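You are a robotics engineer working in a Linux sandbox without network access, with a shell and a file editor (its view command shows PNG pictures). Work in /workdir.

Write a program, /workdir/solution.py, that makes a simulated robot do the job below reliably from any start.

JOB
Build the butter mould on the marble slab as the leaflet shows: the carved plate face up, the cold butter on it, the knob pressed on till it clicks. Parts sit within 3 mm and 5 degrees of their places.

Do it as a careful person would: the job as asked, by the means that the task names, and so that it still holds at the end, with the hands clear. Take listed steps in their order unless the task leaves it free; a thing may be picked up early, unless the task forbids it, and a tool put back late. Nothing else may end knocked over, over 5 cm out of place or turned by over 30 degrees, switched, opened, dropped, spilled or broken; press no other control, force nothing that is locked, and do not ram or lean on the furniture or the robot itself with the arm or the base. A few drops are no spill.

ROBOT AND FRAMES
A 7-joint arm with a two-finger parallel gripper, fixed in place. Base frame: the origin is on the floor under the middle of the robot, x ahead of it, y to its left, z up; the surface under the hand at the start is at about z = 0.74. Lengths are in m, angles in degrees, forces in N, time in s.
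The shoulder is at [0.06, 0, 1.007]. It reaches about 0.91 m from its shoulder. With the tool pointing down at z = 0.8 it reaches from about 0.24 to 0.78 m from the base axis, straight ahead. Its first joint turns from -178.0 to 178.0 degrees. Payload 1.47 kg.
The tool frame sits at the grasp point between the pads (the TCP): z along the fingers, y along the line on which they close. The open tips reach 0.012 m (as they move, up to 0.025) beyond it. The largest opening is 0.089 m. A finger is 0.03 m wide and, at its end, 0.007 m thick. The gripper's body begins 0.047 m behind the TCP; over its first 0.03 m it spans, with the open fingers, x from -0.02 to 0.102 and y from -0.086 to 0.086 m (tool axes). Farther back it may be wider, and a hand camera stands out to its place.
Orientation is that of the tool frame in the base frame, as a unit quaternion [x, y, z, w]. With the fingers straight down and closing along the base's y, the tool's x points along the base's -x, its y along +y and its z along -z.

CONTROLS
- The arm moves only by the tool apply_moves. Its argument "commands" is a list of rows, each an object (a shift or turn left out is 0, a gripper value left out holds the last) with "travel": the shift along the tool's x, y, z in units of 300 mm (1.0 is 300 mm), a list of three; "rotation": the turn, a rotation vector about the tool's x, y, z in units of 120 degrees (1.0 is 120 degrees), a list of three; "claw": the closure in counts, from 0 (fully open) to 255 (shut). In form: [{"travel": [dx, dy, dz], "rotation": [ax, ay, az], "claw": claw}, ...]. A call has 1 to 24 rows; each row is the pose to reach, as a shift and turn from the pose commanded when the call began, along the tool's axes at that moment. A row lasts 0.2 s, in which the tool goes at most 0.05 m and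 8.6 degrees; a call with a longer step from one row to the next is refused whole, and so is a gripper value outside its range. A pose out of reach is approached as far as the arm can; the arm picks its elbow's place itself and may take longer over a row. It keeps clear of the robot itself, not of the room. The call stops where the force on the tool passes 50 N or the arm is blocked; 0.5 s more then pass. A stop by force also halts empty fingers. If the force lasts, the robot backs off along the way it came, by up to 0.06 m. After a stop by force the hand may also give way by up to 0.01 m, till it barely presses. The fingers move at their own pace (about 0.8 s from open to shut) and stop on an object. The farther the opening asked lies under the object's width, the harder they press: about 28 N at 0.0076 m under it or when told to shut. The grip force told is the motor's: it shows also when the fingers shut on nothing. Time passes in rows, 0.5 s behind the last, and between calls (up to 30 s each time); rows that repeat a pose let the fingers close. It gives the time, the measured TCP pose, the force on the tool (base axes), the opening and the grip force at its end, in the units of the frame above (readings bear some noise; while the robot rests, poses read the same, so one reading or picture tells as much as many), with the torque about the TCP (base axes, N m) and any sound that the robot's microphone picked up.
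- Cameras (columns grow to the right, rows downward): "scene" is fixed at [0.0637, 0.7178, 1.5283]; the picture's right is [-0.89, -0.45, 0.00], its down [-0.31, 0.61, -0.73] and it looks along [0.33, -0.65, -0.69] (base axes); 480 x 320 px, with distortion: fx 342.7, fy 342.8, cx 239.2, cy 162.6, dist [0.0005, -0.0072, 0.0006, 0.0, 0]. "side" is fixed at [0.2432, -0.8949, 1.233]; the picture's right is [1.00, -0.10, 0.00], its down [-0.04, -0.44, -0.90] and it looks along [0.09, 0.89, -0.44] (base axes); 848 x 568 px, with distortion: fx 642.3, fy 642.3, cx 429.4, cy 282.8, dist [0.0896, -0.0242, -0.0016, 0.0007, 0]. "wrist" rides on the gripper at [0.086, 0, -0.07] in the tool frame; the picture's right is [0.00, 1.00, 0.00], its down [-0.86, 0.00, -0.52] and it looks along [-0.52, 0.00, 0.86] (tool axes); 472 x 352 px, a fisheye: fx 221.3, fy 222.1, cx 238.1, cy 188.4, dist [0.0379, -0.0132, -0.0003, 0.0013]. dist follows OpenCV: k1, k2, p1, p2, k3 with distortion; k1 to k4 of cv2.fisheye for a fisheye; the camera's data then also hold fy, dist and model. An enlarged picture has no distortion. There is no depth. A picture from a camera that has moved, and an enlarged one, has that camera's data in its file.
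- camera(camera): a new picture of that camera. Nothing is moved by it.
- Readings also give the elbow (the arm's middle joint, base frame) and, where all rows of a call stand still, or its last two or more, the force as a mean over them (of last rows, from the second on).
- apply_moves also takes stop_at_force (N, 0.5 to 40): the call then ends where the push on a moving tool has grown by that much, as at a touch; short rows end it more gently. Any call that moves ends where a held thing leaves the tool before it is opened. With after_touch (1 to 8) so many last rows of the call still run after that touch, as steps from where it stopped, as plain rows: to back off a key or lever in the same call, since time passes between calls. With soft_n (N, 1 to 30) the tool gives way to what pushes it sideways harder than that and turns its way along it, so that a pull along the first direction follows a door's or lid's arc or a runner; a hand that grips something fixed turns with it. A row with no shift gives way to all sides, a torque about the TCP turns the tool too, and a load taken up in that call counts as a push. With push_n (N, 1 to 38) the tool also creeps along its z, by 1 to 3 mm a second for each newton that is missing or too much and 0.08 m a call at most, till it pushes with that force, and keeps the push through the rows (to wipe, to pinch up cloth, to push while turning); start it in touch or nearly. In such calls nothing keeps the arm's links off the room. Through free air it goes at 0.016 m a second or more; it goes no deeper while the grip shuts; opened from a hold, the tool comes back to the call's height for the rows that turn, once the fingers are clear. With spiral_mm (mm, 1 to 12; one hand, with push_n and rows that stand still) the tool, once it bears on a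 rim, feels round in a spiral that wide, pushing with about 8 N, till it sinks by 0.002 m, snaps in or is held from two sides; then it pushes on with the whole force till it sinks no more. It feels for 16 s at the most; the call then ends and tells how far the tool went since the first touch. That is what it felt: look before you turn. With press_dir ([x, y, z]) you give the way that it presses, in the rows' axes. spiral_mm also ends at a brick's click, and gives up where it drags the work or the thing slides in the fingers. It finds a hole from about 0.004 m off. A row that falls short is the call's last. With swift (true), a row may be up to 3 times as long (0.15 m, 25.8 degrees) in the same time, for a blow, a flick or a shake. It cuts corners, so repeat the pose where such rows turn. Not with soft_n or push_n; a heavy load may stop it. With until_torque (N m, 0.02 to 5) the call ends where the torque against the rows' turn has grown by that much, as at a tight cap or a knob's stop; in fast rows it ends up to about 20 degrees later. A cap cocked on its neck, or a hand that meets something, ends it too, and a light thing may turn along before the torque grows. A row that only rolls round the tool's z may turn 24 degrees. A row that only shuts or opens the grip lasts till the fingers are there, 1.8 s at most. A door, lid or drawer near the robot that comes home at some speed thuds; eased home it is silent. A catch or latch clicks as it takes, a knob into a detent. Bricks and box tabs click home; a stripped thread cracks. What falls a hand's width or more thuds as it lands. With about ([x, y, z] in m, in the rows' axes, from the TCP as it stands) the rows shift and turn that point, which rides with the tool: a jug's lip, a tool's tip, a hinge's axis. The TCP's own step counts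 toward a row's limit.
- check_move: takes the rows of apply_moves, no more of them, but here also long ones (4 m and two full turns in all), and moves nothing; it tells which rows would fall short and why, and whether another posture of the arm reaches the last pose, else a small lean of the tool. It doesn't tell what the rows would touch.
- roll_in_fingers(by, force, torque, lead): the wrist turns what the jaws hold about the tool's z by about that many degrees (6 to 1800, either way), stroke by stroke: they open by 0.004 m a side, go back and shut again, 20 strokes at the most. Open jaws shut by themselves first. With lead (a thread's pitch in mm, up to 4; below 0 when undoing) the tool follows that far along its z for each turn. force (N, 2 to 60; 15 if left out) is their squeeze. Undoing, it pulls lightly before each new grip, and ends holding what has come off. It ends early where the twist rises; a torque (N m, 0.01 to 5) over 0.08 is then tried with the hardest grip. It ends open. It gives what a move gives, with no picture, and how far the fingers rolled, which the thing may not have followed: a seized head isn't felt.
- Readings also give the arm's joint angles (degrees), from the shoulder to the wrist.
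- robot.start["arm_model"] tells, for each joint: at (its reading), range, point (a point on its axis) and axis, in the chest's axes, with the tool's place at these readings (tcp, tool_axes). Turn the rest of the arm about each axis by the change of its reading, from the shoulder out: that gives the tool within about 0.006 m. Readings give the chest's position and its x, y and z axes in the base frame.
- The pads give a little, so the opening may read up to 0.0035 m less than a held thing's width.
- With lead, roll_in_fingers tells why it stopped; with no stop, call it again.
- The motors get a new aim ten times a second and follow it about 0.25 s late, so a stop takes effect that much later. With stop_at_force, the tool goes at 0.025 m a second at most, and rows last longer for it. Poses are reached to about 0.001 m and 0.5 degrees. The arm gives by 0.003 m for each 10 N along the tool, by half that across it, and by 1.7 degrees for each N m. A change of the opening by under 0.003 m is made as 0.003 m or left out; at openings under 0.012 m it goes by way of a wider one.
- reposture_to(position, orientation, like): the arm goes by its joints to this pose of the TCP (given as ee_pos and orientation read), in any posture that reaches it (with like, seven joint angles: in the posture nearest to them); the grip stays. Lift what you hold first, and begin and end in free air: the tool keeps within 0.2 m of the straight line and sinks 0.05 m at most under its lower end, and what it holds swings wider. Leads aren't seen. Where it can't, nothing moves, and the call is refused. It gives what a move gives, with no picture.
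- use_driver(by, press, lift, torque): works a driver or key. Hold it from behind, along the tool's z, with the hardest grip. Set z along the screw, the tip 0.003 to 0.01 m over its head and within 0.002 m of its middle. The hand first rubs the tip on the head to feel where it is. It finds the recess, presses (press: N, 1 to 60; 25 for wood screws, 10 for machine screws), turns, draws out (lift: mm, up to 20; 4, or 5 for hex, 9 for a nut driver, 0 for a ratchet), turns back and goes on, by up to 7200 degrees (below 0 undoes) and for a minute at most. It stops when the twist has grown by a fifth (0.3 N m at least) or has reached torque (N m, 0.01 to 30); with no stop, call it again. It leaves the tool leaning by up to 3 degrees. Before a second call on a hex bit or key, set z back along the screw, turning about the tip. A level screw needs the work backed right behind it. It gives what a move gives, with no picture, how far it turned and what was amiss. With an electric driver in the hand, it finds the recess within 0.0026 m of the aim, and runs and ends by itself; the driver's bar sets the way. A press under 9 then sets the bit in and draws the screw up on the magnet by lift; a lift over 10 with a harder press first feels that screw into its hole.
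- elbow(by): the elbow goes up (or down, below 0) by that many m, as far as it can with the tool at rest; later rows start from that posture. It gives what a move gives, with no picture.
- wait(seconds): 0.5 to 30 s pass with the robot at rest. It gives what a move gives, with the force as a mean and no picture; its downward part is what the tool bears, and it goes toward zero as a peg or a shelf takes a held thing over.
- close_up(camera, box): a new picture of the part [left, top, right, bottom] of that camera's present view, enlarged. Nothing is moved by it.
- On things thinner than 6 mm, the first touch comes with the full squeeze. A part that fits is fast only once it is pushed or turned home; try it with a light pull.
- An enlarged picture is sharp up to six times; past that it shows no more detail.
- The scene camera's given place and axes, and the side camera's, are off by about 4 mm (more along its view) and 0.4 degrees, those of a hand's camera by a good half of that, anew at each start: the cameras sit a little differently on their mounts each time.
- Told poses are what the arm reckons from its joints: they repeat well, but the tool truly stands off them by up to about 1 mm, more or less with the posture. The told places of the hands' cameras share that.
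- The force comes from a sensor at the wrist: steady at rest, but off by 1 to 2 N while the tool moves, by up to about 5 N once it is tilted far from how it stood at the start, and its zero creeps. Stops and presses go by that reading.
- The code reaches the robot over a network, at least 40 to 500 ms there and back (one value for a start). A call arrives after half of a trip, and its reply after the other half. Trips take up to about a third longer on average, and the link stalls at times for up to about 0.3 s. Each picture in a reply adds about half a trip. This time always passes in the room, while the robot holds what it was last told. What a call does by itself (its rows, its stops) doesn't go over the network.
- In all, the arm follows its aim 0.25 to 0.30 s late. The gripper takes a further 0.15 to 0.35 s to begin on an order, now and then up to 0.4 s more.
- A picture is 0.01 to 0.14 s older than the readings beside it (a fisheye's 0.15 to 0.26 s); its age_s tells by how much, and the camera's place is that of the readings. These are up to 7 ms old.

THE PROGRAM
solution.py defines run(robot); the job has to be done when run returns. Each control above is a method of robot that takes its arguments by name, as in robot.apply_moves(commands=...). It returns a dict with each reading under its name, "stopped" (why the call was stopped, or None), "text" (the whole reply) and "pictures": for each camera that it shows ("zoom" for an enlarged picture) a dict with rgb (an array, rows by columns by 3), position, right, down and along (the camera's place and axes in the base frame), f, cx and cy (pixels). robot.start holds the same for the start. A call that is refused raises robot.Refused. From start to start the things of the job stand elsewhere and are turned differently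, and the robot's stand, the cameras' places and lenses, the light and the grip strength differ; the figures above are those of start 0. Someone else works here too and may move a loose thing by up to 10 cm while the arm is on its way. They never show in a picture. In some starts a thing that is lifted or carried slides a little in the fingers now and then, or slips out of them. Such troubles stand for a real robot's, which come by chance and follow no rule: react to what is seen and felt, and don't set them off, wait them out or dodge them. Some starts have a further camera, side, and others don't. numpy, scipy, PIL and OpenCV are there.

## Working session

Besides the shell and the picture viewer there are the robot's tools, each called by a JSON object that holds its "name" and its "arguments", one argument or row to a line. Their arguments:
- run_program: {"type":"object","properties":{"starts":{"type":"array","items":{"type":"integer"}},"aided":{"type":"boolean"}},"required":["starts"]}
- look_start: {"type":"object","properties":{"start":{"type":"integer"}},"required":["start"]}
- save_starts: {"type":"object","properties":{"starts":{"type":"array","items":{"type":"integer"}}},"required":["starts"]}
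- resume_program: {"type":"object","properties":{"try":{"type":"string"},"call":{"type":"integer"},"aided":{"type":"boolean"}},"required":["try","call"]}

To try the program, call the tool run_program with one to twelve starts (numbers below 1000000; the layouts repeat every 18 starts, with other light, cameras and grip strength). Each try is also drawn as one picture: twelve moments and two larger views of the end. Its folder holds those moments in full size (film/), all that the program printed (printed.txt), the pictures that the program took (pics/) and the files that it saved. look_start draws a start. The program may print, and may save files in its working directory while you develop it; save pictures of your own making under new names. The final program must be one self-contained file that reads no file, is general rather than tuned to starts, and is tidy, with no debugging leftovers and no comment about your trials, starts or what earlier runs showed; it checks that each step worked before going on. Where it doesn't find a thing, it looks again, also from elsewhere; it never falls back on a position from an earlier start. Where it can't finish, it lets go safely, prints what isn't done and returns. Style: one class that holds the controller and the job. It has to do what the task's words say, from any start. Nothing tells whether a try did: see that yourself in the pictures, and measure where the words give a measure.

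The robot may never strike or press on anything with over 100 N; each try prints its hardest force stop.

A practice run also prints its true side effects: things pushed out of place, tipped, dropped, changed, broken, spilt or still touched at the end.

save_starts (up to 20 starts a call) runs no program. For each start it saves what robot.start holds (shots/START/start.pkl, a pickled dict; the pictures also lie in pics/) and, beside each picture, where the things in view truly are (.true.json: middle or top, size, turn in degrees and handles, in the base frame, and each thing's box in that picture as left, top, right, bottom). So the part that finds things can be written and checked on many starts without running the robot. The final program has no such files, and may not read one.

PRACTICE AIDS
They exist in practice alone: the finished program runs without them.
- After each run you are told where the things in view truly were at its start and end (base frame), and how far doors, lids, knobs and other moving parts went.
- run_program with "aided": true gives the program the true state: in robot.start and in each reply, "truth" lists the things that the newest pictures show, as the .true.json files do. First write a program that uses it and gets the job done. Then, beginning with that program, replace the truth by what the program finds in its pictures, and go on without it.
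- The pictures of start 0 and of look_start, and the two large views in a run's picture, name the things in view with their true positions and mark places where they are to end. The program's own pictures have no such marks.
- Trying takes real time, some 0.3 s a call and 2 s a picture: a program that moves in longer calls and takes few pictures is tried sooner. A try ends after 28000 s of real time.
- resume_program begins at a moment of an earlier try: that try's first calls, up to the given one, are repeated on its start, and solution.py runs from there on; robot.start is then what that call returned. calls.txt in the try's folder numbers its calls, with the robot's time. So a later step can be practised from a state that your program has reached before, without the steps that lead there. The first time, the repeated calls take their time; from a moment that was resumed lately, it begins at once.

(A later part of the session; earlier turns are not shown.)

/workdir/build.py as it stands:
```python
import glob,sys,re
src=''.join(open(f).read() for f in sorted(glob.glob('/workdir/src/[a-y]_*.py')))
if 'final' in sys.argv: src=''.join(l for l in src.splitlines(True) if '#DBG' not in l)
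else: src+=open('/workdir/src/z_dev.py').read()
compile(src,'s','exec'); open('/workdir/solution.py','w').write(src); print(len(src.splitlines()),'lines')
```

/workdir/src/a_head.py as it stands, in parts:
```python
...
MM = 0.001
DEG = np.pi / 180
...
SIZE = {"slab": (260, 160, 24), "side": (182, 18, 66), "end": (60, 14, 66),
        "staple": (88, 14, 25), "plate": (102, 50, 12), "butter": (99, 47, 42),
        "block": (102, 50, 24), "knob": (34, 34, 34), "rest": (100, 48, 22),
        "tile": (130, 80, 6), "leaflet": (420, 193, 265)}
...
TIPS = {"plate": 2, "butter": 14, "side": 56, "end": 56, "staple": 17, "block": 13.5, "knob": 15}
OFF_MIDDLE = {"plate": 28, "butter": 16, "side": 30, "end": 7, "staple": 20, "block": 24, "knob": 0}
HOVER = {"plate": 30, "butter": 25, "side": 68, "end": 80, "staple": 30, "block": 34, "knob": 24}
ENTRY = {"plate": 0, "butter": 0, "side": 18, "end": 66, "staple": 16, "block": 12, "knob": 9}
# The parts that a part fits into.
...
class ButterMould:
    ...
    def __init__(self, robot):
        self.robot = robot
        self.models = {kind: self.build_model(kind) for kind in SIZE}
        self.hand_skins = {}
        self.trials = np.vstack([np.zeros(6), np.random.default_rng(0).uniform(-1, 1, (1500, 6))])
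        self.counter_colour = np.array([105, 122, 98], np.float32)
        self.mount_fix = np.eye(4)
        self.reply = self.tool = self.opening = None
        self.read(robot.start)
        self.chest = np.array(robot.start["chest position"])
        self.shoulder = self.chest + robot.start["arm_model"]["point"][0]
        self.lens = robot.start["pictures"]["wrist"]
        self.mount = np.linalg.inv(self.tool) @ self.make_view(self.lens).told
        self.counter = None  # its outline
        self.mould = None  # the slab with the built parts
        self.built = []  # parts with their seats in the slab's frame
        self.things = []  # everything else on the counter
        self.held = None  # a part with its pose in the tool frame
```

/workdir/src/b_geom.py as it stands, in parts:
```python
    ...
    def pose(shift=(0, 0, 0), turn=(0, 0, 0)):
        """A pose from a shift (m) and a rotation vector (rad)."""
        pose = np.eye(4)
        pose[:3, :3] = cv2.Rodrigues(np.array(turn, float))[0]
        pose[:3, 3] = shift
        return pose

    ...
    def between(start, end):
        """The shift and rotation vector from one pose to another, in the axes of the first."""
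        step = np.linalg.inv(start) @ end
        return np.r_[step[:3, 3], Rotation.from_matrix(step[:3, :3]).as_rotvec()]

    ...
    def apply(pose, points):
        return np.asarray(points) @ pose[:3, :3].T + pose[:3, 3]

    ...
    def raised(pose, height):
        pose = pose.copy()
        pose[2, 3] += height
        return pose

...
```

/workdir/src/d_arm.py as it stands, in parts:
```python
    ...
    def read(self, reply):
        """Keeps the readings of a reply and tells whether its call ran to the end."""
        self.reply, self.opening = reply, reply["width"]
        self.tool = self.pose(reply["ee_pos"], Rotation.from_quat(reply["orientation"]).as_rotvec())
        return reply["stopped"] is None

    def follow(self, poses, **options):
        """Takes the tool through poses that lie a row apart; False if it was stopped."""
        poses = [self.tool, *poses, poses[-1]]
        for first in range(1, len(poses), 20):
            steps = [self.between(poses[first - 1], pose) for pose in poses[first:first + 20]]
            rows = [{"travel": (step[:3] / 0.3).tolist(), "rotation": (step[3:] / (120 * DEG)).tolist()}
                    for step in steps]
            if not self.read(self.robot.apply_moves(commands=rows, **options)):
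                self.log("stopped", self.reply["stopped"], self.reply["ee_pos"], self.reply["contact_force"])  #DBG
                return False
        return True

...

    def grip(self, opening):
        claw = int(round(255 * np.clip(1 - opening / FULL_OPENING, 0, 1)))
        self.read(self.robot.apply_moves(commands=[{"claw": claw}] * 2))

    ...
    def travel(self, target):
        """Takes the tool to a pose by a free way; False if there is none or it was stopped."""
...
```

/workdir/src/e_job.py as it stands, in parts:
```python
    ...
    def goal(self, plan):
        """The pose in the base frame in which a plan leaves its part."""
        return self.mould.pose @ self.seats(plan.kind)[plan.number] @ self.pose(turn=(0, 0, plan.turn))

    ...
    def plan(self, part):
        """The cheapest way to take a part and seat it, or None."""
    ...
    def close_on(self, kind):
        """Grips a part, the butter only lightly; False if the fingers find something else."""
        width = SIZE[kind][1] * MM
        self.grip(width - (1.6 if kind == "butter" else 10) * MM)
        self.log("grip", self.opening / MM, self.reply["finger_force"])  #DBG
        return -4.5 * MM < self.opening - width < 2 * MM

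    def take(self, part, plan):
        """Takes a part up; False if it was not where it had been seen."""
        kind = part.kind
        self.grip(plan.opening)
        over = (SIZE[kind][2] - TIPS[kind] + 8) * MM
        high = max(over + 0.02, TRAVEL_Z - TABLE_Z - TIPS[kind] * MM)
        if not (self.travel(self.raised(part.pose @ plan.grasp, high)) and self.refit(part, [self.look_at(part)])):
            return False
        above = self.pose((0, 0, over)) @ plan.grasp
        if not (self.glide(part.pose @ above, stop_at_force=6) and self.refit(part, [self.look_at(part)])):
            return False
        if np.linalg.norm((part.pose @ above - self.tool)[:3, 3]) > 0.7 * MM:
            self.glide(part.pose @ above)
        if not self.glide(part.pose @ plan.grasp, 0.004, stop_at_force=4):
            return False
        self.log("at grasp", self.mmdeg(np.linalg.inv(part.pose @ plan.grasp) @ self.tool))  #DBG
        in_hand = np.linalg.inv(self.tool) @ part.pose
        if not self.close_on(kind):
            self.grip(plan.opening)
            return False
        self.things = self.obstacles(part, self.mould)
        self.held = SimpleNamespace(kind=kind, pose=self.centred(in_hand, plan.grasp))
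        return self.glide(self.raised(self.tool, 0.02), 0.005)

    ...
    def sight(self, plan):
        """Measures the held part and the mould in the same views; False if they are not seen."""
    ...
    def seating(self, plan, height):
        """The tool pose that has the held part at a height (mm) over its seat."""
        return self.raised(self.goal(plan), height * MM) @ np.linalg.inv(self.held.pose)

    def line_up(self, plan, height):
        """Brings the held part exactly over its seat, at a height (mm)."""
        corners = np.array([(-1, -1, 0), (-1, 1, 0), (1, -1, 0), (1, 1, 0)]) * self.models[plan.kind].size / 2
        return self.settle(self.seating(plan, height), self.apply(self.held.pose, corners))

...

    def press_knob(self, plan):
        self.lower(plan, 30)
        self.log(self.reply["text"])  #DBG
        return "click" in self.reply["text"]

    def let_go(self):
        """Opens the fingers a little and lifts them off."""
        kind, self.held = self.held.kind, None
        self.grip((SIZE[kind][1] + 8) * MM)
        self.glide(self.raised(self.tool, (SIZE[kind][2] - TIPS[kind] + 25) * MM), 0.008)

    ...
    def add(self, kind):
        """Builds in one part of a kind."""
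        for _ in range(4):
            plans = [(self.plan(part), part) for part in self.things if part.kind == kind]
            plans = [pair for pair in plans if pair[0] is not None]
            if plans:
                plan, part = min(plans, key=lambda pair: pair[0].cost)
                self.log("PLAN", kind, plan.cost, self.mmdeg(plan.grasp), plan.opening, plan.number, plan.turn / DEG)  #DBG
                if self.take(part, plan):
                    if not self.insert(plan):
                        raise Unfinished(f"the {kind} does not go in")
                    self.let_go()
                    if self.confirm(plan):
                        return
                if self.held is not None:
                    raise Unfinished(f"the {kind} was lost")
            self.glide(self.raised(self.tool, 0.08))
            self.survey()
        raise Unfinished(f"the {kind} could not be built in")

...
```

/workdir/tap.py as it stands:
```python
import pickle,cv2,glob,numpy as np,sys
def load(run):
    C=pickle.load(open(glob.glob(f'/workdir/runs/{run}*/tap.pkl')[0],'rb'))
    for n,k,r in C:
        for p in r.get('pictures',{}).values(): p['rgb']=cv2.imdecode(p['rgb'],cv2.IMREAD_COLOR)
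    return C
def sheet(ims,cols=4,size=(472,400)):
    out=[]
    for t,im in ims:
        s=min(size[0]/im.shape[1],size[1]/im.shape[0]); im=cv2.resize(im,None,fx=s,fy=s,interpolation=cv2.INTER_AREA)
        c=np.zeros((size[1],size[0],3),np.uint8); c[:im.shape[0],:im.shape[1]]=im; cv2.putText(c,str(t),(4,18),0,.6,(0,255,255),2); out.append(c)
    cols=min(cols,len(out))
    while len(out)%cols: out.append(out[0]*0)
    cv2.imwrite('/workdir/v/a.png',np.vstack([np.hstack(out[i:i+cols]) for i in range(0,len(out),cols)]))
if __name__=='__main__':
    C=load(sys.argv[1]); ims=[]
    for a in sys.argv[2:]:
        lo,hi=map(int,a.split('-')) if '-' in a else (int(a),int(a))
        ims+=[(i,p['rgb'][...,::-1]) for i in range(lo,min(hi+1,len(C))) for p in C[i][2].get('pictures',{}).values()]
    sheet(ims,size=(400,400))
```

```bash
cd /workdir; cut -c1-250 runs/011_start2/log.txt
```

```text
0.47 z8 [0.88 0.52 0.38 0.36] after 0.5 [ 0.31  0.34 -3.93]
0.47 z8 [1.32 1.   0.88 0.61] after 0.51 [ 0.36  0.41 -4.13]
0.47 diag1 [1.01 1.1  0.42 0.44] after 0.44 [ 0.25 -0.36 -4.58]
0.47 diag1 [0.89 0.51 0.75 0.79] after 0.69 [-0.59  0.56 -5.08]
0.47 diag3 [0.55 0.29 0.77 0.38] after 0.37 [-0.17 -0.36 -4.38]
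0.47 diag3 [0.41 0.52 0.44 0.39] after 0.29 [ 0.16  0.23 -4.59]
0.47 big2 [0.41 0.68 0.55 0.56] after 0.45 [-0.13 -0.42 -3.95]
0.47 big2 [0.63 0.61 0.24 0.27] after 0.69 [ 0.56  0.   -4.4 ]
0.47 neg1 [0.66 0.63 0.71 0.96] after 0.39 [ 0.37  0.26 -4.62]
0.47 neg1 [0.46 0.19 0.33 0.78] after 0.58 [-0.57 -0.35 -3.84]
0.33 z8 [0.94 0.78 0.48 0.85] after 0.71 [ 0.37  0.51 -3.94]
0.33 z8 [0.66 0.84 0.36 0.16] after 1.01 [-0.46 -1.   -4.33]
0.33 diag1 [1.3  0.29 0.33 0.35] after 0.38 [ 0.27 -0.04 -3.3 ]
0.33 diag1 [0.23 0.4  0.39 0.53] after 0.43 [ 0.19 -0.04 -3.75]
0.33 diag3 [0.41 0.36 0.35 0.35] after 0.16 [ 0.01 -0.04 -3.94]
0.33 diag3 [0.34 0.96 0.7  0.78] after 0.83 [ 0.39 -0.71 -4.52]
0.33 big2 [0.63 0.37 0.4  0.29] after 0.07 [ 0.04 -0.02 -4.41]
0.33 big2 [1.03 0.73 0.38 0.19] after 0.34 [ 0.19  0.28 -4.2 ]
0.33 neg1 [0.7  0.32 0.35 0.92] after 0.82 [ 0.42  0.81 -3.66]
0.33 neg1 [0.36 0.38 0.21 0.57] after 0.34 [-0.17 -0.08 -4.34]
0.58 z8 [0.23 0.18 0.26 0.37] after 0.48 [-0.41 -0.23 -4.09]
0.58 z8 [0.56 0.36 0.39 0.62] after 0.63 [ 0.62  0.5  -3.94]
0.58 diag1 [0.23 0.7  0.34 0.35] after 0.35 [ 0.18 -0.26 -4.15]
0.58 diag1 [0.7  0.15 0.87 0.75] after 0.95 [ 0.88  0.17 -4.22]
0.58 diag3 [1.01 0.77 0.69 0.42] after 0.52 [ 0.38  0.28 -4.22]
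0.58 diag3 [0.72 0.42 0.27 0.64] after 0.51 [-0.32 -0.47 -4.2 ]
0.58 big2 [0.83 0.24 0.43 0.47] after 0.64 [ 0.6   0.26 -4.04]
0.58 big2 [0.78 0.74 0.22 0.77] after 0.44 [ 0.25 -0.02 -4.16]
0.58 neg1 [0.22 0.76 0.53 0.14] after 0.14 [ 0.08  0.08 -4.21]
0.58 neg1 [0.23 0.46 0.34 0.56] after 0.56 [-0.27  0.52 -4.41]
```

```bash
cd /workdir; python3 - <<'E'
p='/workdir/src/d_arm.py'; s=open(p).read()
a=s.index("    def follow("); b=s.index("    def grip(")
s=s[:a]+'''    def commanded(self):
        """The pose that is commanded now. The joints stick, so the readings scatter about it."""
        step = self.between(self.aim, self.tool)
        if np.linalg.norm(step[:3]) > 2.5 * MM or np.linalg.norm(step[3:]) > 1.2 * DEG:
            return self.tool
        return self.aim @ self.pose(0.4 * step[:3], 0.4 * step[3:])

    def follow(self, poses, **options):
        """Takes the tool through poses that lie a row apart; False if it was stopped."""
        poses = [*poses, poses[-1]]
        for first in range(0, len(poses), 20):
            start, batch = self.commanded(), poses[first:first + 20]
            steps = [self.between(start, pose) for pose in batch]
            rows = [{"travel": (step[:3] / 0.3).tolist(), "rotation": (step[3:] / (120 * DEG)).tolist()}
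                    for step in steps]
            self.aim = batch[-1]
            if not self.read(self.robot.apply_moves(commands=rows, **options)):
                self.log("stopped", self.reply["stopped"][:50], self.reply["ee_pos"], self.reply["contact_force"])  #DBG
                self.aim = self.raised(self.aim, self.tool[2, 3] - self.aim[2, 3])
                return False
        return True

    def glide(self, target, pace=0.015, **options):
        """Moves the tool in a straight line, by pace (m) a row."""
        start = self.commanded()
        step = self.between(start, target)
        count = 1 + int(max(np.linalg.norm(step[:3]) / pace, np.linalg.norm(step[3:]) / (5 * DEG)))
        return self.follow([start @ self.pose(step[:3] * k / count, step[3:] * k / count)
                            for k in range(1, count + 1)], **options)

    def lift(self, height, pace=0.015):
        return self.glide(self.raised(self.commanded(), height), pace)

'''+s[b:]
open(p,'w').write(s)
p='/workdir/src/a_head.py'; s=open(p).read()
s=s.replace("        self.read(robot.start)\n","        self.read(robot.start)\n        self.aim = self.tool\n")
s=s.replace('"side": 18, "end": 66','"side": 54, "end": 66').replace('"side": 68, "end": 80','"side": 70, "end": 80')
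open(p,'w').write(s)
p='/workdir/src/e_job.py'; s=open(p).read()
s=s.replace("(1.6 if kind","(2.6 if kind")
s=s.replace("return self.glide(self.raised(self.tool, 0.02), 0.005)","return self.lift(0.02, 0.005)")
s=s.replace("self.glide(self.raised(self.tool, (SIZE[kind][2] - TIPS[kind] + 25) * MM), 0.008)","self.lift((SIZE[kind][2] - TIPS[kind] + 25) * MM, 0.008)")
s=s.replace("self.glide(self.raised(self.tool, 0.08))","self.lift(0.08)")
a=s.index("    def line_up("); b=s.index("    def press_knob(")
s=s[:a]+'''    def misfit(self, plan):
        """How far (mm) the held part's lower corners lie beside their places, and how high over them."""
        corners = np.array([(-1, -1, 0), (-1, 1, 0), (1, -1, 0), (1, 1, 0)]) * self.models[plan.kind].size / 2
        error = (self.apply(self.tool @ self.held.pose, corners) - self.apply(self.goal(plan), corners)) / MM
        return np.abs(error[:, :2]).max(), error[:, 2].mean()

    def lower(self, plan, force):
        """Lowers the held part towards its seat till it bears."""
        self.glide(self.seating(plan, -2.5), 0.004, stop_at_force=force)
        self.log("lowered", *self.misfit(plan), self.reply["contact_force"], self.reply["wrist_torque"])  #DBG
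        return self.misfit(plan)

    def insert(self, plan):
        """Puts the held part in its seat; False if it does not go in."""
        kind = plan.kind
        if not (self.travel(self.seating(plan, HOVER[kind])) and self.sight(plan)):
            return False
        for attempt in range(12):
            self.glide(self.seating(plan, ENTRY[kind] + 4), 0.005)
            if attempt % 4 == 0 and not (self.sight(plan) and self.glide(self.seating(plan, ENTRY[kind] + 2.5))):
                return False
            aside, height = self.lower(plan, 3)
            if kind == "knob":
                return self.press_knob(plan)
            if 1.2 < height < ENTRY[kind] - 3:
                aside, height = self.lower(plan, 8)
            if height < 1.2 and (ENTRY[kind] > 0 or aside < 0.4 + 0.04 * attempt):
                return True
        return False

'''+s[b:]
open(p,'w').write(s)
E
python3 build.py
```

```text
1190 lines
```

{"name": "run_program", "arguments": {
  "starts": [2],
  "aided": true
}}

```text
start 2: the program ran to its end; ended at 305 s after 198 calls; force stops 0; side effects: none; picture: runs/012_start2/film.png
truly, at the start (base frame, m): marble slab middle [0.529, -0.078, 0.761], turned 1.0 degrees; grooved side middle [0.486, 0.152, 0.773], turned 48.0 degrees; end board middle [0.599, 0.105, 0.773], turned -93.0 degrees; brass staple middle [0.551, -0.228, 0.752], turned 72.0 degrees; grooved side middle [0.439, 0.324, 0.773], turned 134.0 degrees; end board middle [0.575, 0.029, 0.773], turned -85.0 degrees; brass staple middle [0.654, -0.346, 0.752], turned -125.0 degrees; carved plate middle [0.445, -0.333, 0.746], turned 30.0 degrees; cold butter middle [0.411, -0.55, 0.766], turned 46.0 degrees; pressing block middle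 [0.544, -0.338, 0.756], turned -89.0 degrees; wooden knob middle [0.363, -0.231, 0.757], turned 168.0 degrees; leaflet middle [0.846, -0.01, 0.873], turned -83.0 degrees
truly, at the end (base frame, m): marble slab middle [0.529, -0.078, 0.761], turned 1.0 degrees; grooved side middle [0.529, -0.043, 0.797], turned 1.0 degrees; end board middle [0.47, -0.079, 0.797], turned -179.0 degrees; brass staple middle [0.551, -0.228, 0.752], turned 72.0 degrees; grooved side middle [0.53, -0.114, 0.797], turned -179.0 degrees; end board middle [0.588, -0.078, 0.797], turned -179.0 degrees; brass staple middle [0.685, -0.306, 0.752], turned 52.0 degrees; carved plate middle [0.53, -0.079, 0.77], turned 1.0 degrees; cold butter middle [0.531, -0.079, 0.797], turned -179.0 degrees; pressing block middle [0.544, -0.338, 0.756], turned -89.0 degrees; wooden knob middle [0.363, -0.231, 0.757], turned 168.0 degrees; staple rest middle [0.56, -0.46, 0.751], turned -90.0 degrees; butter tile middle [0.426, -0.478, 0.743], turned -87.0 degrees; leaflet middle [0.846, -0.01, 0.873], turned -83.0 degrees
Not done: staple, staple, block, knob (the staple was lost).
```

```bash
cd /workdir; cut -c1-200 runs/012_start2/log.txt
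```

```text
  14 elbow [13.1, 27.9, 44.8, 72.3, -7.3, 87.4, -91.3]
  15 elbow [23.0, 24.5, 29.4, 72.6, 0.1, 87.0, -95.7] None
  34 calibrated 4 [1.49 -1.06 2.47 -0.19 0.32 -0.15] [529.06 -79.51 740.06 -0.01 -0.00 0.85]
  34 survey leaflet:0.71@0.841,-0.011 butter:0.84@0.412,-0.549 staple:0.82@0.654,-0.347 tile:0.81@0.425,-0.479 staple:0.81@0.551,-0.228 side:0.81@0.439,0.323 end:0.78@0.575,0.027 rest:0.78@0.561,-0.46
  34 PLAN plate 0.106 [0.00 0.00 25.12 180.00 0.00 0.00] 0.068 0 0
  38 refit plate 0.948 0.605 [-0.91 -0.11 0.41 -0.00 -0.05 -0.04]
  40 refit plate 0.948 0.17 [-0.33 0.45 0.73 -0.01 0.03 0.07]
  42 at grasp [0.12 -0.35 -0.06 -0.07 -0.11 -0.13]
  43 grip 50 25.4
  47 sight 0.901 [0.59 -0.84 -0.32 0.03 0.11 0.19] 0.875 [-0.02 0.16 -0.11 -0.00 0.00 0.21]
  50 sight 0.897 [-0.43 -0.15 -0.18 -0.01 -0.03 0.13] 0.84 [-0.43 -0.14 -0.08 -0.00 0.01 -0.02]
  52 stopped stopped in row 3: the force on the tool changed by [0.5286, -0.0788, 0.7887] [0.2, 0.0, 0.4]
  52 lowered 0.592 -0.846 [0.2, 0.0, 0.4] [0.02, 0.03, -0.02]
  54 stopped stopped in row 3: the force on the tool changed by [0.5287, -0.0786, 0.7889] [0.2, -0.2, 0.0]
  54 lowered 0.392 -0.646 [0.2, -0.2, 0.0] [0.05, 0.02, -0.01]
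  58   measure plate 0.942 [0.01 -0.05 24.04 -0.14 -0.25 -0.02]
  58 confirm plate [0.01 -0.05 0.04 -0.14 -0.25 -0.02]
  58 PLAN butter 0.153 [-0.00 -0.00 37.52 0.00 180.00 0.00] 0.065 0 180
  62 refit butter 0.92 0.92 [-1.56 1.07 -0.40 2.14 0.39 0.35]
  64 refit butter 0.934 0.934 [2.39 -0.46 -0.52 0.41 -0.55 0.11]
  66 at grasp [-0.10 -0.49 -0.04 -0.22 0.08 -0.26]
  67 grip 45.2 3.5
  72 sight 0.711 [2.53 0.60 -2.83 -0.05 -1.42 -0.16] 0.872 [0.29 0.29 -0.21 0.01 -0.01 0.04]
  75 sight 0.608 [-1.33 0.38 -0.85 -0.04 2.48 -0.08] 0.819 [-0.75 -0.86 1.00 0.01 -0.04 0.08]
  77 lowered 0.383 -2.71 [0.0, -0.1, -1.8] [0.04, 0.01, 0.0]
  81   measure butter 0.91 [1.10 -0.36 34.87 0.41 0.19 -179.70]
  81 confirm butter [-1.10 0.36 -1.13 -0.12 0.26 0.30]
  81 PLAN side 0.0385 [0.00 0.00 81.19 180.00 0.00 0.00] 0.036 0 0
  84 refit side 0.894 0.894 [0.83 0.40 0.18 0.03 -0.05 0.10]
  86 refit side 0.899 0.899 [-0.45 -0.23 -0.28 0.03 -0.06 -0.04]
  87 at grasp [-0.41 0.28 0.04 0.11 0.18 -0.03]
  88 grip 18 25.5
  92 sight 0.856 [-0.14 -0.60 -0.27 0.15 0.46 0.02] 0.892 [0.38 0.49 0.41 0.01 -0.01 -0.10]
  95 sight 0.852 [0.39 0.16 0.13 -0.02 0.11 -0.11] 0.897 [-0.17 -0.20 -0.41 0.03 -0.04 -0.05]
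  97 stopped stopped in row 16: the force on the tool changed b [0.5274, -0.044, 0.8475] [0.8, 0.0, -0.6]
  97 lowered 0.321 2.12 [0.8, 0.0, -0.6] [0.0, 0.05, 0.0]
  98 stopped stopped in row 3: the force on the tool changed by [0.5275, -0.044, 0.8475] [-0.4, 0.0, 0.0]
  98 lowered 0.451 2.13 [-0.4, 0.0, 0.0] [0.01, -0.03, 0.0]
 100 stopped stopped in row 17: the force on the tool changed b [0.5277, -0.0442, 0.8472] [-0.5, 0.0, -0.5]
 100 lowered 0.521 1.82 [-0.5, 0.0, -0.5] [0.03, -0.05, 0.0]
 101 stopped stopped in row 3: the force on the tool changed by [0.5277, -0.0442, 0.8472] [-1.5, 0.0, 1.5]
 101 lowered 0.521 1.82 [-1.5, 0.0, 1.5] [0.03, -0.01, 0.0]
 103 stopped stopped in row 13: the force on the tool changed b [0.528, -0.0442, 0.8634] [-0.3, -0.2, -1.4]
 103 lowered 0.789 18 [-0.3, -0.2, -1.4] [0.07, 0.04, 0.0]
 104 stopped stopped in row 7: the force on the tool changed by [0.5277, -0.044, 0.8473] [-0.7, -0.2, 0.0]
 104 lowered 0.489 1.92 [-0.7, -0.2, 0.0] [0.08, 0.1, 0.0]
 106 stopped stopped in row 17: the force on the tool changed b [0.5275, -0.044, 0.8473] [0.2, -0.3, 0.0]
 106 lowered 0.321 1.92 [0.2, -0.3, 0.0] [0.04, -0.24, 0.01]
 107 stopped stopped in row 3: the force on the tool changed by [0.5275, -0.044, 0.8473] [-0.8, 0.0, 0.7]
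 107 lowered 0.451 1.93 [-0.8, 0.0, 0.7] [0.03, -0.1, -0.04]
 110 sight 0.864 [-1.37 -0.13 -3.13 0.11 0.76 0.00] 0.902 [0.09 -0.05 -0.08 0.02 -0.01 -0.03]
 112 stopped stopped in row 16: the force on the tool changed b [0.5276, -0.044, 0.8471] [-0.1, -0.4, -0.5]
 112 lowered 0.691 -1.33 [-0.1, -0.4, -0.5] [0.05, 0.13, 0.0]
 116   measure side 0.876 [0.18 34.91 24.18 -0.04 -0.08 -0.04]
 116 confirm side [0.18 -0.09 0.18 -0.04 -0.08 -0.04]
 116 PLAN side 0.176 [-0.00 -0.00 81.19 0.00 180.00 0.00] 0.036 1 0
 119 refit side 0.891 0.891 [-0.41 -0.66 0.21 -0.01 0.04 -0.18]
 121 refit side 0.894 0.894 [0.74 -0.15 -0.17 0.00 0.05 -0.01]
 123 at grasp [0.22 0.18 0.14 0.11 -0.13 0.03]
 124 grip 18 28.1
 129 sight 0.876 [0.85 0.64 -0.67 -0.09 -0.38 -0.12] 0.877 [0.04 0.02 -0.11 0.07 -0.01 0.09]
 132 sight 0.869 [0.10 0.21 0.28 -0.01 0.15 -0.01] 0.825 [0.06 -0.21 -0.17 0.03 -0.00 -0.08]
 134 stopped stopped in row 12: the force on the tool changed b [0.5301, -0.1139, 0.8614] [-0.2, 0.4, -2.0]
 134 lowered 0.433 16.5 [-0.2, 0.4, -2.0] [0.03, 0.03, -0.02]
 135 lowered 0.264 -0.2 [-0.7, -0.1, 1.1] [0.0, -0.08, 0.02]
 139   measure side 0.865 [0.26 -35.36 24.40 0.15 -0.67 -179.94]
 139 confirm side [-0.26 0.36 0.40 0.43 0.10 0.06]
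 139 PLAN end 0.113 [0.00 0.00 81.12 180.00 0.00 0.00] 0.032 0 180
 142 refit end 0.935 0.935 [-0.13 0.23 -0.27 -0.05 -0.03 -0.23]
 144 refit end 0.909 0.611 [0.35 -0.59 -0.46 -0.04 0.01 -0.15]
 146 at grasp [0.39 -0.09 0.47 -0.10 0.11 0.14]
 147 grip 13.9 28
 151 sight 0.795 [1.11 0.75 0.42 -0.05 0.11 0.21] 0.793 [0.97 0.48 0.05 0.02 0.03 -0.11]
 151   measure side 0.859 [0.15 34.85 24.17 -0.02 -0.07 -0.07]
 151   measure side 0.811 [0.28 -35.38 24.39 0.15 -0.55 -179.91]
 154 sight 0.788 [0.08 0.12 -0.32 0.02 -0.04 0.03] 0.783 [-0.08 -0.37 -0.02 0.00 0.03 0.03]
 154   measure side 0.866 [0.18 34.80 24.16 -0.00 -0.07 -0.08]
 154   measure side 0.81 [0.30 -35.30 24.38 0.16 -0.46 -179.92]
 156 stopped stopped in row 3: the force on the tool changed by [0.4706, -0.0802, 0.9092] [0.0, -0.1, -0.6]
 156 lowered 0.56 65.6 [0.0, -0.1, -0.6] [0.01, -0.01, 0.0]
 158 stopped stopped in row 20: the force on the tool changed b [0.4708, -0.0804, 0.8448] [0.0, 0.3, 0.3]
 158 lowered 0.632 1.16 [0.0, 0.3, 0.3] [0.02, 0.01, -0.01]
 162   measure end 0.904 [-58.95 0.15 24.85 0.02 0.00 -89.76]
 162 confirm end [-0.40 0.01 0.85 0.01 0.01 0.14]
 162 PLAN end 0.143 [0.00 0.00 81.12 180.00 0.00 0.00] 0.032 1 180
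 165 refit end 0.932 0.932 [-0.40 0.02 0.89 -0.02 0.01 0.50]
 167 refit end 0.887 0.687 [0.71 -0.09 -0.74 -0.01 0.01 -0.13]
 169 at grasp [0.35 -0.08 0.38 -0.07 -0.31 -0.07]
 170 grip 13.9 25.1
 174 sight 0.816 [1.60 0.70 -0.08 -0.05 -0.25 0.19] 0.797 [-0.76 -0.23 0.10 0.02 -0.00 0.10]
 174   measure side 0.836 [0.25 34.80 24.16 -0.00 -0.07 -0.04]
 174   measure side 0.847 [0.31 -35.27 24.37 0.16 -0.37 -179.94]
 177 sight 0.832 [-0.57 0.25 0.22 0.02 0.19 0.06] 0.807 [0.08 0.09 0.23 0.02 0.02 0.03]
 177   measure side 0.837 [0.26 34.78 24.15 0.01 -0.08 -0.02]
 177   measure side 0.849 [0.38 -35.23 24.36 0.16 -0.27 -179.94]
 179 stopped stopped in row 19: the force on the tool changed b [0.5882, -0.0785, 0.8453] [0.1, 0.0, -0.2]
 179 lowered 0.244 1.4 [0.1, 0.0, -0.2] [0.02, 0.03, 0.01]
 180 lowered 0.426 1.2 [-1.9, 0.4, 6.5] [0.01, 0.17, -0.01]
 182 stopped stopped in row 19: the force on the tool changed b [0.5884, -0.0782, 0.8453] [-0.1, 0.0, 0.3]
 182 lowered 0.786 1.41 [-0.1, 0.0, 0.3] [0.02, 0.04, -0.01]
 183 lowered 0.883 1.21 [-2.8, 0.7, 6.5] [-0.05, 0.16, -0.04]
 185 stopped stopped in row 19: the force on the tool changed b [0.5882, -0.0788, 0.845] [0.2, -0.1, 0.2]
 185 lowered 0.505 1.11 [0.2, -0.1, 0.2] [0.01, 0.03, 0.0]
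 189   measure end 0.902 [59.49 -0.10 24.54 0.15 0.11 -89.99]
 189 confirm end [-0.10 -0.03 0.54 0.03 0.17 -0.08]
 189 PLAN staple 0.126 [-0.00 -0.00 42.12 0.00 180.00 0.00] 0.032 0 0
 192 refit staple 0.928 0.928 [2.18 0.18 -1.65 -0.43 -1.57 0.36]
 194 refit staple 0.93 0.808 [-0.02 0.29 -0.14 -0.13 -0.54 -0.03]
 195 at grasp [0.44 0.04 -0.43 -0.15 0.03 0.24]
 196 grip 13.9 25.6
 197 stopped stopped in row 6: the held thing left the tool; th [0.6542, -0.346, 0.7996] [0.2, -0.2, -0.5]
cpu 26
```

```bash
cd /workdir; cat > calls.py <<'E'
import tap,sys
C=tap.load(sys.argv[1]); lo,hi=map(int,sys.argv[2].split('-')); name=sys.argv[3] if len(sys.argv)>3 else None
for i in range(lo,min(hi+1,len(C))):
    n,k,r=C[i]
    if 'ee_pos' in r: print(i,n[:5],r['t'],r['ee_pos'],r['contact_force'],r['wrist_torque'],r['width'],r['finger_force'],len(k.get('commands',[])),(r['stopped'] or '')[:48],[l for l in r['text'].split('\n') if 'sound' in l or 'hear' in l])
    else: print(i,n,r.get('refused',''))
    if name:
        for t in r.get('truth',[]):
            if name in t['name']: print('      ',t['centre'],t['yaw'],t['tilt'],t['foot_top_z'])
E
python3 calls.py 012 192-199 brass; python3 calls.py 012 86-112 "grooved" | grep -v "0.439"; python3 tap.py 012 70-80 90-94 192-194
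```

```text
192 close_up 
       [0.551, -0.228, 0.752] 72.0 0 [0.74, 0.765]
       [0.654, -0.346, 0.752] -125.0 0 [0.74, 0.765]
193 apply 298.4 [0.6547, -0.3453, 0.7954] [0.2, 0.0, -0.3] [0.02, 0.03, 0.0] 0.032 0.1 5  []
       [0.551, -0.228, 0.752] 72.0 0 [0.74, 0.765]
       [0.654, -0.346, 0.752] -125.0 0 [0.74, 0.765]
194 close_up 
       [0.551, -0.228, 0.752] 72.0 0 [0.74, 0.765]
       [0.654, -0.346, 0.752] -125.0 0 [0.74, 0.765]
195 apply 300.3 [0.6544, -0.3461, 0.7793] [0.2, -0.1, -0.4] [0.04, 0.02, -0.01] 0.032 0.1 6  []
       [0.551, -0.228, 0.752] 72.0 0 [0.74, 0.765]
       [0.654, -0.346, 0.752] -125.0 0 [0.74, 0.765]
196 apply 301.9 [0.6544, -0.3461, 0.7793] [0.5, -0.2, -0.1] [0.04, 0.05, -0.01] 0.0139 25.6 2  []
       [0.551, -0.228, 0.752] 72.0 0 [0.74, 0.765]
       [0.654, -0.347, 0.752] -125.0 0 [0.74, 0.765]
197 apply 303.4 [0.6542, -0.346, 0.7996] [0.2, -0.2, -0.5] [0.05, 0.04, -0.01] 0.0041 0.1 6 stopped in row 6: the held thing left the tool;  []
       [0.551, -0.228, 0.752] 72.0 0 [0.74, 0.765]
       [0.671, -0.324, 0.754] 52.0 169 [0.74, 0.768]
198 apply 305.4 [0.6543, -0.3457, 0.8797] [0.3, 0.0, -0.4] [0.02, 0.05, 0.0] 0.0041 0.2 7  []
       [0.551, -0.228, 0.752] 72.0 0 [0.74, 0.765]
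       [0.685, -0.306, 0.752] 52.0 180 [0.74, 0.765]
86 close_up 
       [0.486, 0.152, 0.773] 48.0 0 [0.74, 0.806]
87 apply 133.6 [0.4855, 0.1504, 0.8209] [-0.1, 0.0, -0.1] [0.02, -0.02, 0.0] 0.036 0.0 6  []
       [0.486, 0.152, 0.773] 48.0 0 [0.74, 0.806]
88 apply 135.2 [0.4855, 0.1504, 0.821] [0.1, 0.0, -0.1] [0.02, -0.03, -0.01] 0.018 25.5 2  []
       [0.486, 0.152, 0.773] 48.0 1 [0.74, 0.806]
89 apply 137.0 [0.4855, 0.1506, 0.8412] [0.1, 0.0, -1.5] [0.02, 0.01, -0.01] 0.018 25.3 6  []
       [0.486, 0.152, 0.793] 48.0 1 [0.76, 0.827]
90 apply 140.2 [0.5284, -0.0447, 0.9152] [0.4, 0.1, -1.4] [-0.02, 0.06, 0.0] 0.018 24.9 13  []
       [0.53, -0.045, 0.868] 1.0 1 [0.834, 0.901]
91 camera 
       [0.53, -0.045, 0.868] 1.0 1 [0.834, 0.901]
92 close_up 
       [0.53, -0.044, 0.868] 1.0 1 [0.834, 0.901]
93 apply 141.9 [0.5283, -0.0437, 0.9039] [0.3, -0.2, -1.4] [0.04, 0.05, 0.0] 0.018 25.2 4  []
       [0.53, -0.043, 0.856] 1.0 1 [0.822, 0.89]
94 camera 
       [0.53, -0.043, 0.856] 1.0 1 [0.822, 0.89]
95 close_up 
       [0.53, -0.043, 0.856] 1.0 1 [0.822, 0.89]
96 apply 143.2 [0.5271, -0.0441, 0.9016] [0.3, 0.1, -1.4] [0.01, 0.04, -0.01] 0.018 25.5 2  []
       [0.529, -0.044, 0.854] 1.0 1 [0.82, 0.888]
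97 apply 147.0 [0.5274, -0.044, 0.8475] [0.8, 0.0, -0.6] [0.0, 0.05, 0.0] 0.018 25.7 16 stopped in row 16: the force on the tool changed []
       [0.529, -0.044, 0.797] 1.0 0 [0.764, 0.83]
98 apply 148.2 [0.5275, -0.044, 0.8475] [-0.4, 0.0, 0.0] [0.01, -0.03, 0.0] 0.018 25.5 3 stopped in row 3: the force on the tool changed  []
       [0.529, -0.044, 0.797] 1.0 0 [0.764, 0.83]
99 apply 151.4 [0.5275, -0.0443, 0.9033] [-0.1, 0.0, -1.6] [0.01, -0.02, -0.01] 0.018 25.1 13  []
       [0.529, -0.044, 0.853] 1.0 0 [0.82, 0.886]
100 apply 155.3 [0.5277, -0.0442, 0.8472] [-0.5, 0.0, -0.5] [0.03, -0.05, 0.0] 0.018 25.9 17 stopped in row 17: the force on the tool changed []
       [0.529, -0.044, 0.797] 1.0 0 [0.764, 0.83]
101 apply 156.5 [0.5277, -0.0442, 0.8472] [-1.5, 0.0, 1.5] [0.03, -0.01, 0.0] 0.018 25.3 3 stopped in row 3: the force on the tool changed  []
       [0.529, -0.044, 0.797] 1.0 0 [0.764, 0.83]
102 apply 159.7 [0.5275, -0.0441, 0.9033] [-0.1, -0.2, -1.5] [0.04, -0.02, -0.01] 0.018 25.7 13  []
       [0.529, -0.044, 0.853] 1.0 0 [0.82, 0.886]
103 apply 162.8 [0.528, -0.0442, 0.8634] [-0.3, -0.2, -1.4] [0.07, 0.04, 0.0] 0.018 24.8 17 stopped in row 13: the force on the tool changed []
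       [0.529, -0.044, 0.813] 1.0 0 [0.78, 0.846]
104 apply 164.7 [0.5277, -0.044, 0.8473] [-0.7, -0.2, 0.0] [0.08, 0.1, 0.0] 0.018 25.2 7 stopped in row 7: the force on the tool changed  []
       [0.529, -0.044, 0.797] 1.0 0 [0.764, 0.83]
105 apply 167.9 [0.5276, -0.0445, 0.903] [0.0, -0.3, -1.6] [0.07, 0.0, 0.0] 0.018 25.6 13  []
       [0.529, -0.044, 0.853] 1.0 0 [0.82, 0.886]
106 apply 171.9 [0.5275, -0.044, 0.8473] [0.2, -0.3, 0.0] [0.04, -0.24, 0.01] 0.018 26.0 17 stopped in row 17: the force on the tool changed []
       [0.529, -0.044, 0.797] 1.0 0 [0.764, 0.83]
107 apply 173.1 [0.5275, -0.044, 0.8473] [-0.8, 0.0, 0.7] [0.03, -0.1, -0.04] 0.018 25.9 3 stopped in row 3: the force on the tool changed  []
       [0.529, -0.044, 0.797] 1.0 0 [0.764, 0.83]
108 apply 176.3 [0.5276, -0.0442, 0.9035] [-0.1, -0.2, -1.5] [0.04, -0.01, -0.01] 0.018 25.4 13  []
       [0.529, -0.044, 0.853] 1.0 0 [0.82, 0.886]
109 camera 
       [0.529, -0.044, 0.853] 1.0 0 [0.82, 0.886]
110 close_up 
       [0.529, -0.044, 0.853] 1.0 0 [0.82, 0.886]
111 apply 177.6 [0.5276, -0.044, 0.9045] [0.1, -0.1, -1.5] [0.02, 0.0, 0.0] 0.018 25.4 2  []
       [0.53, -0.044, 0.854] 1.0 1 [0.82, 0.888]
112 apply 181.5 [0.5276, -0.044, 0.8471] [-0.1, -0.4, -0.5] [0.05, 0.13, 0.0] 0.018 25.3 16 stopped in row 16: the force on the tool changed []
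       [0.529, -0.044, 0.797] 1.0 0 [0.764, 0.83]
```

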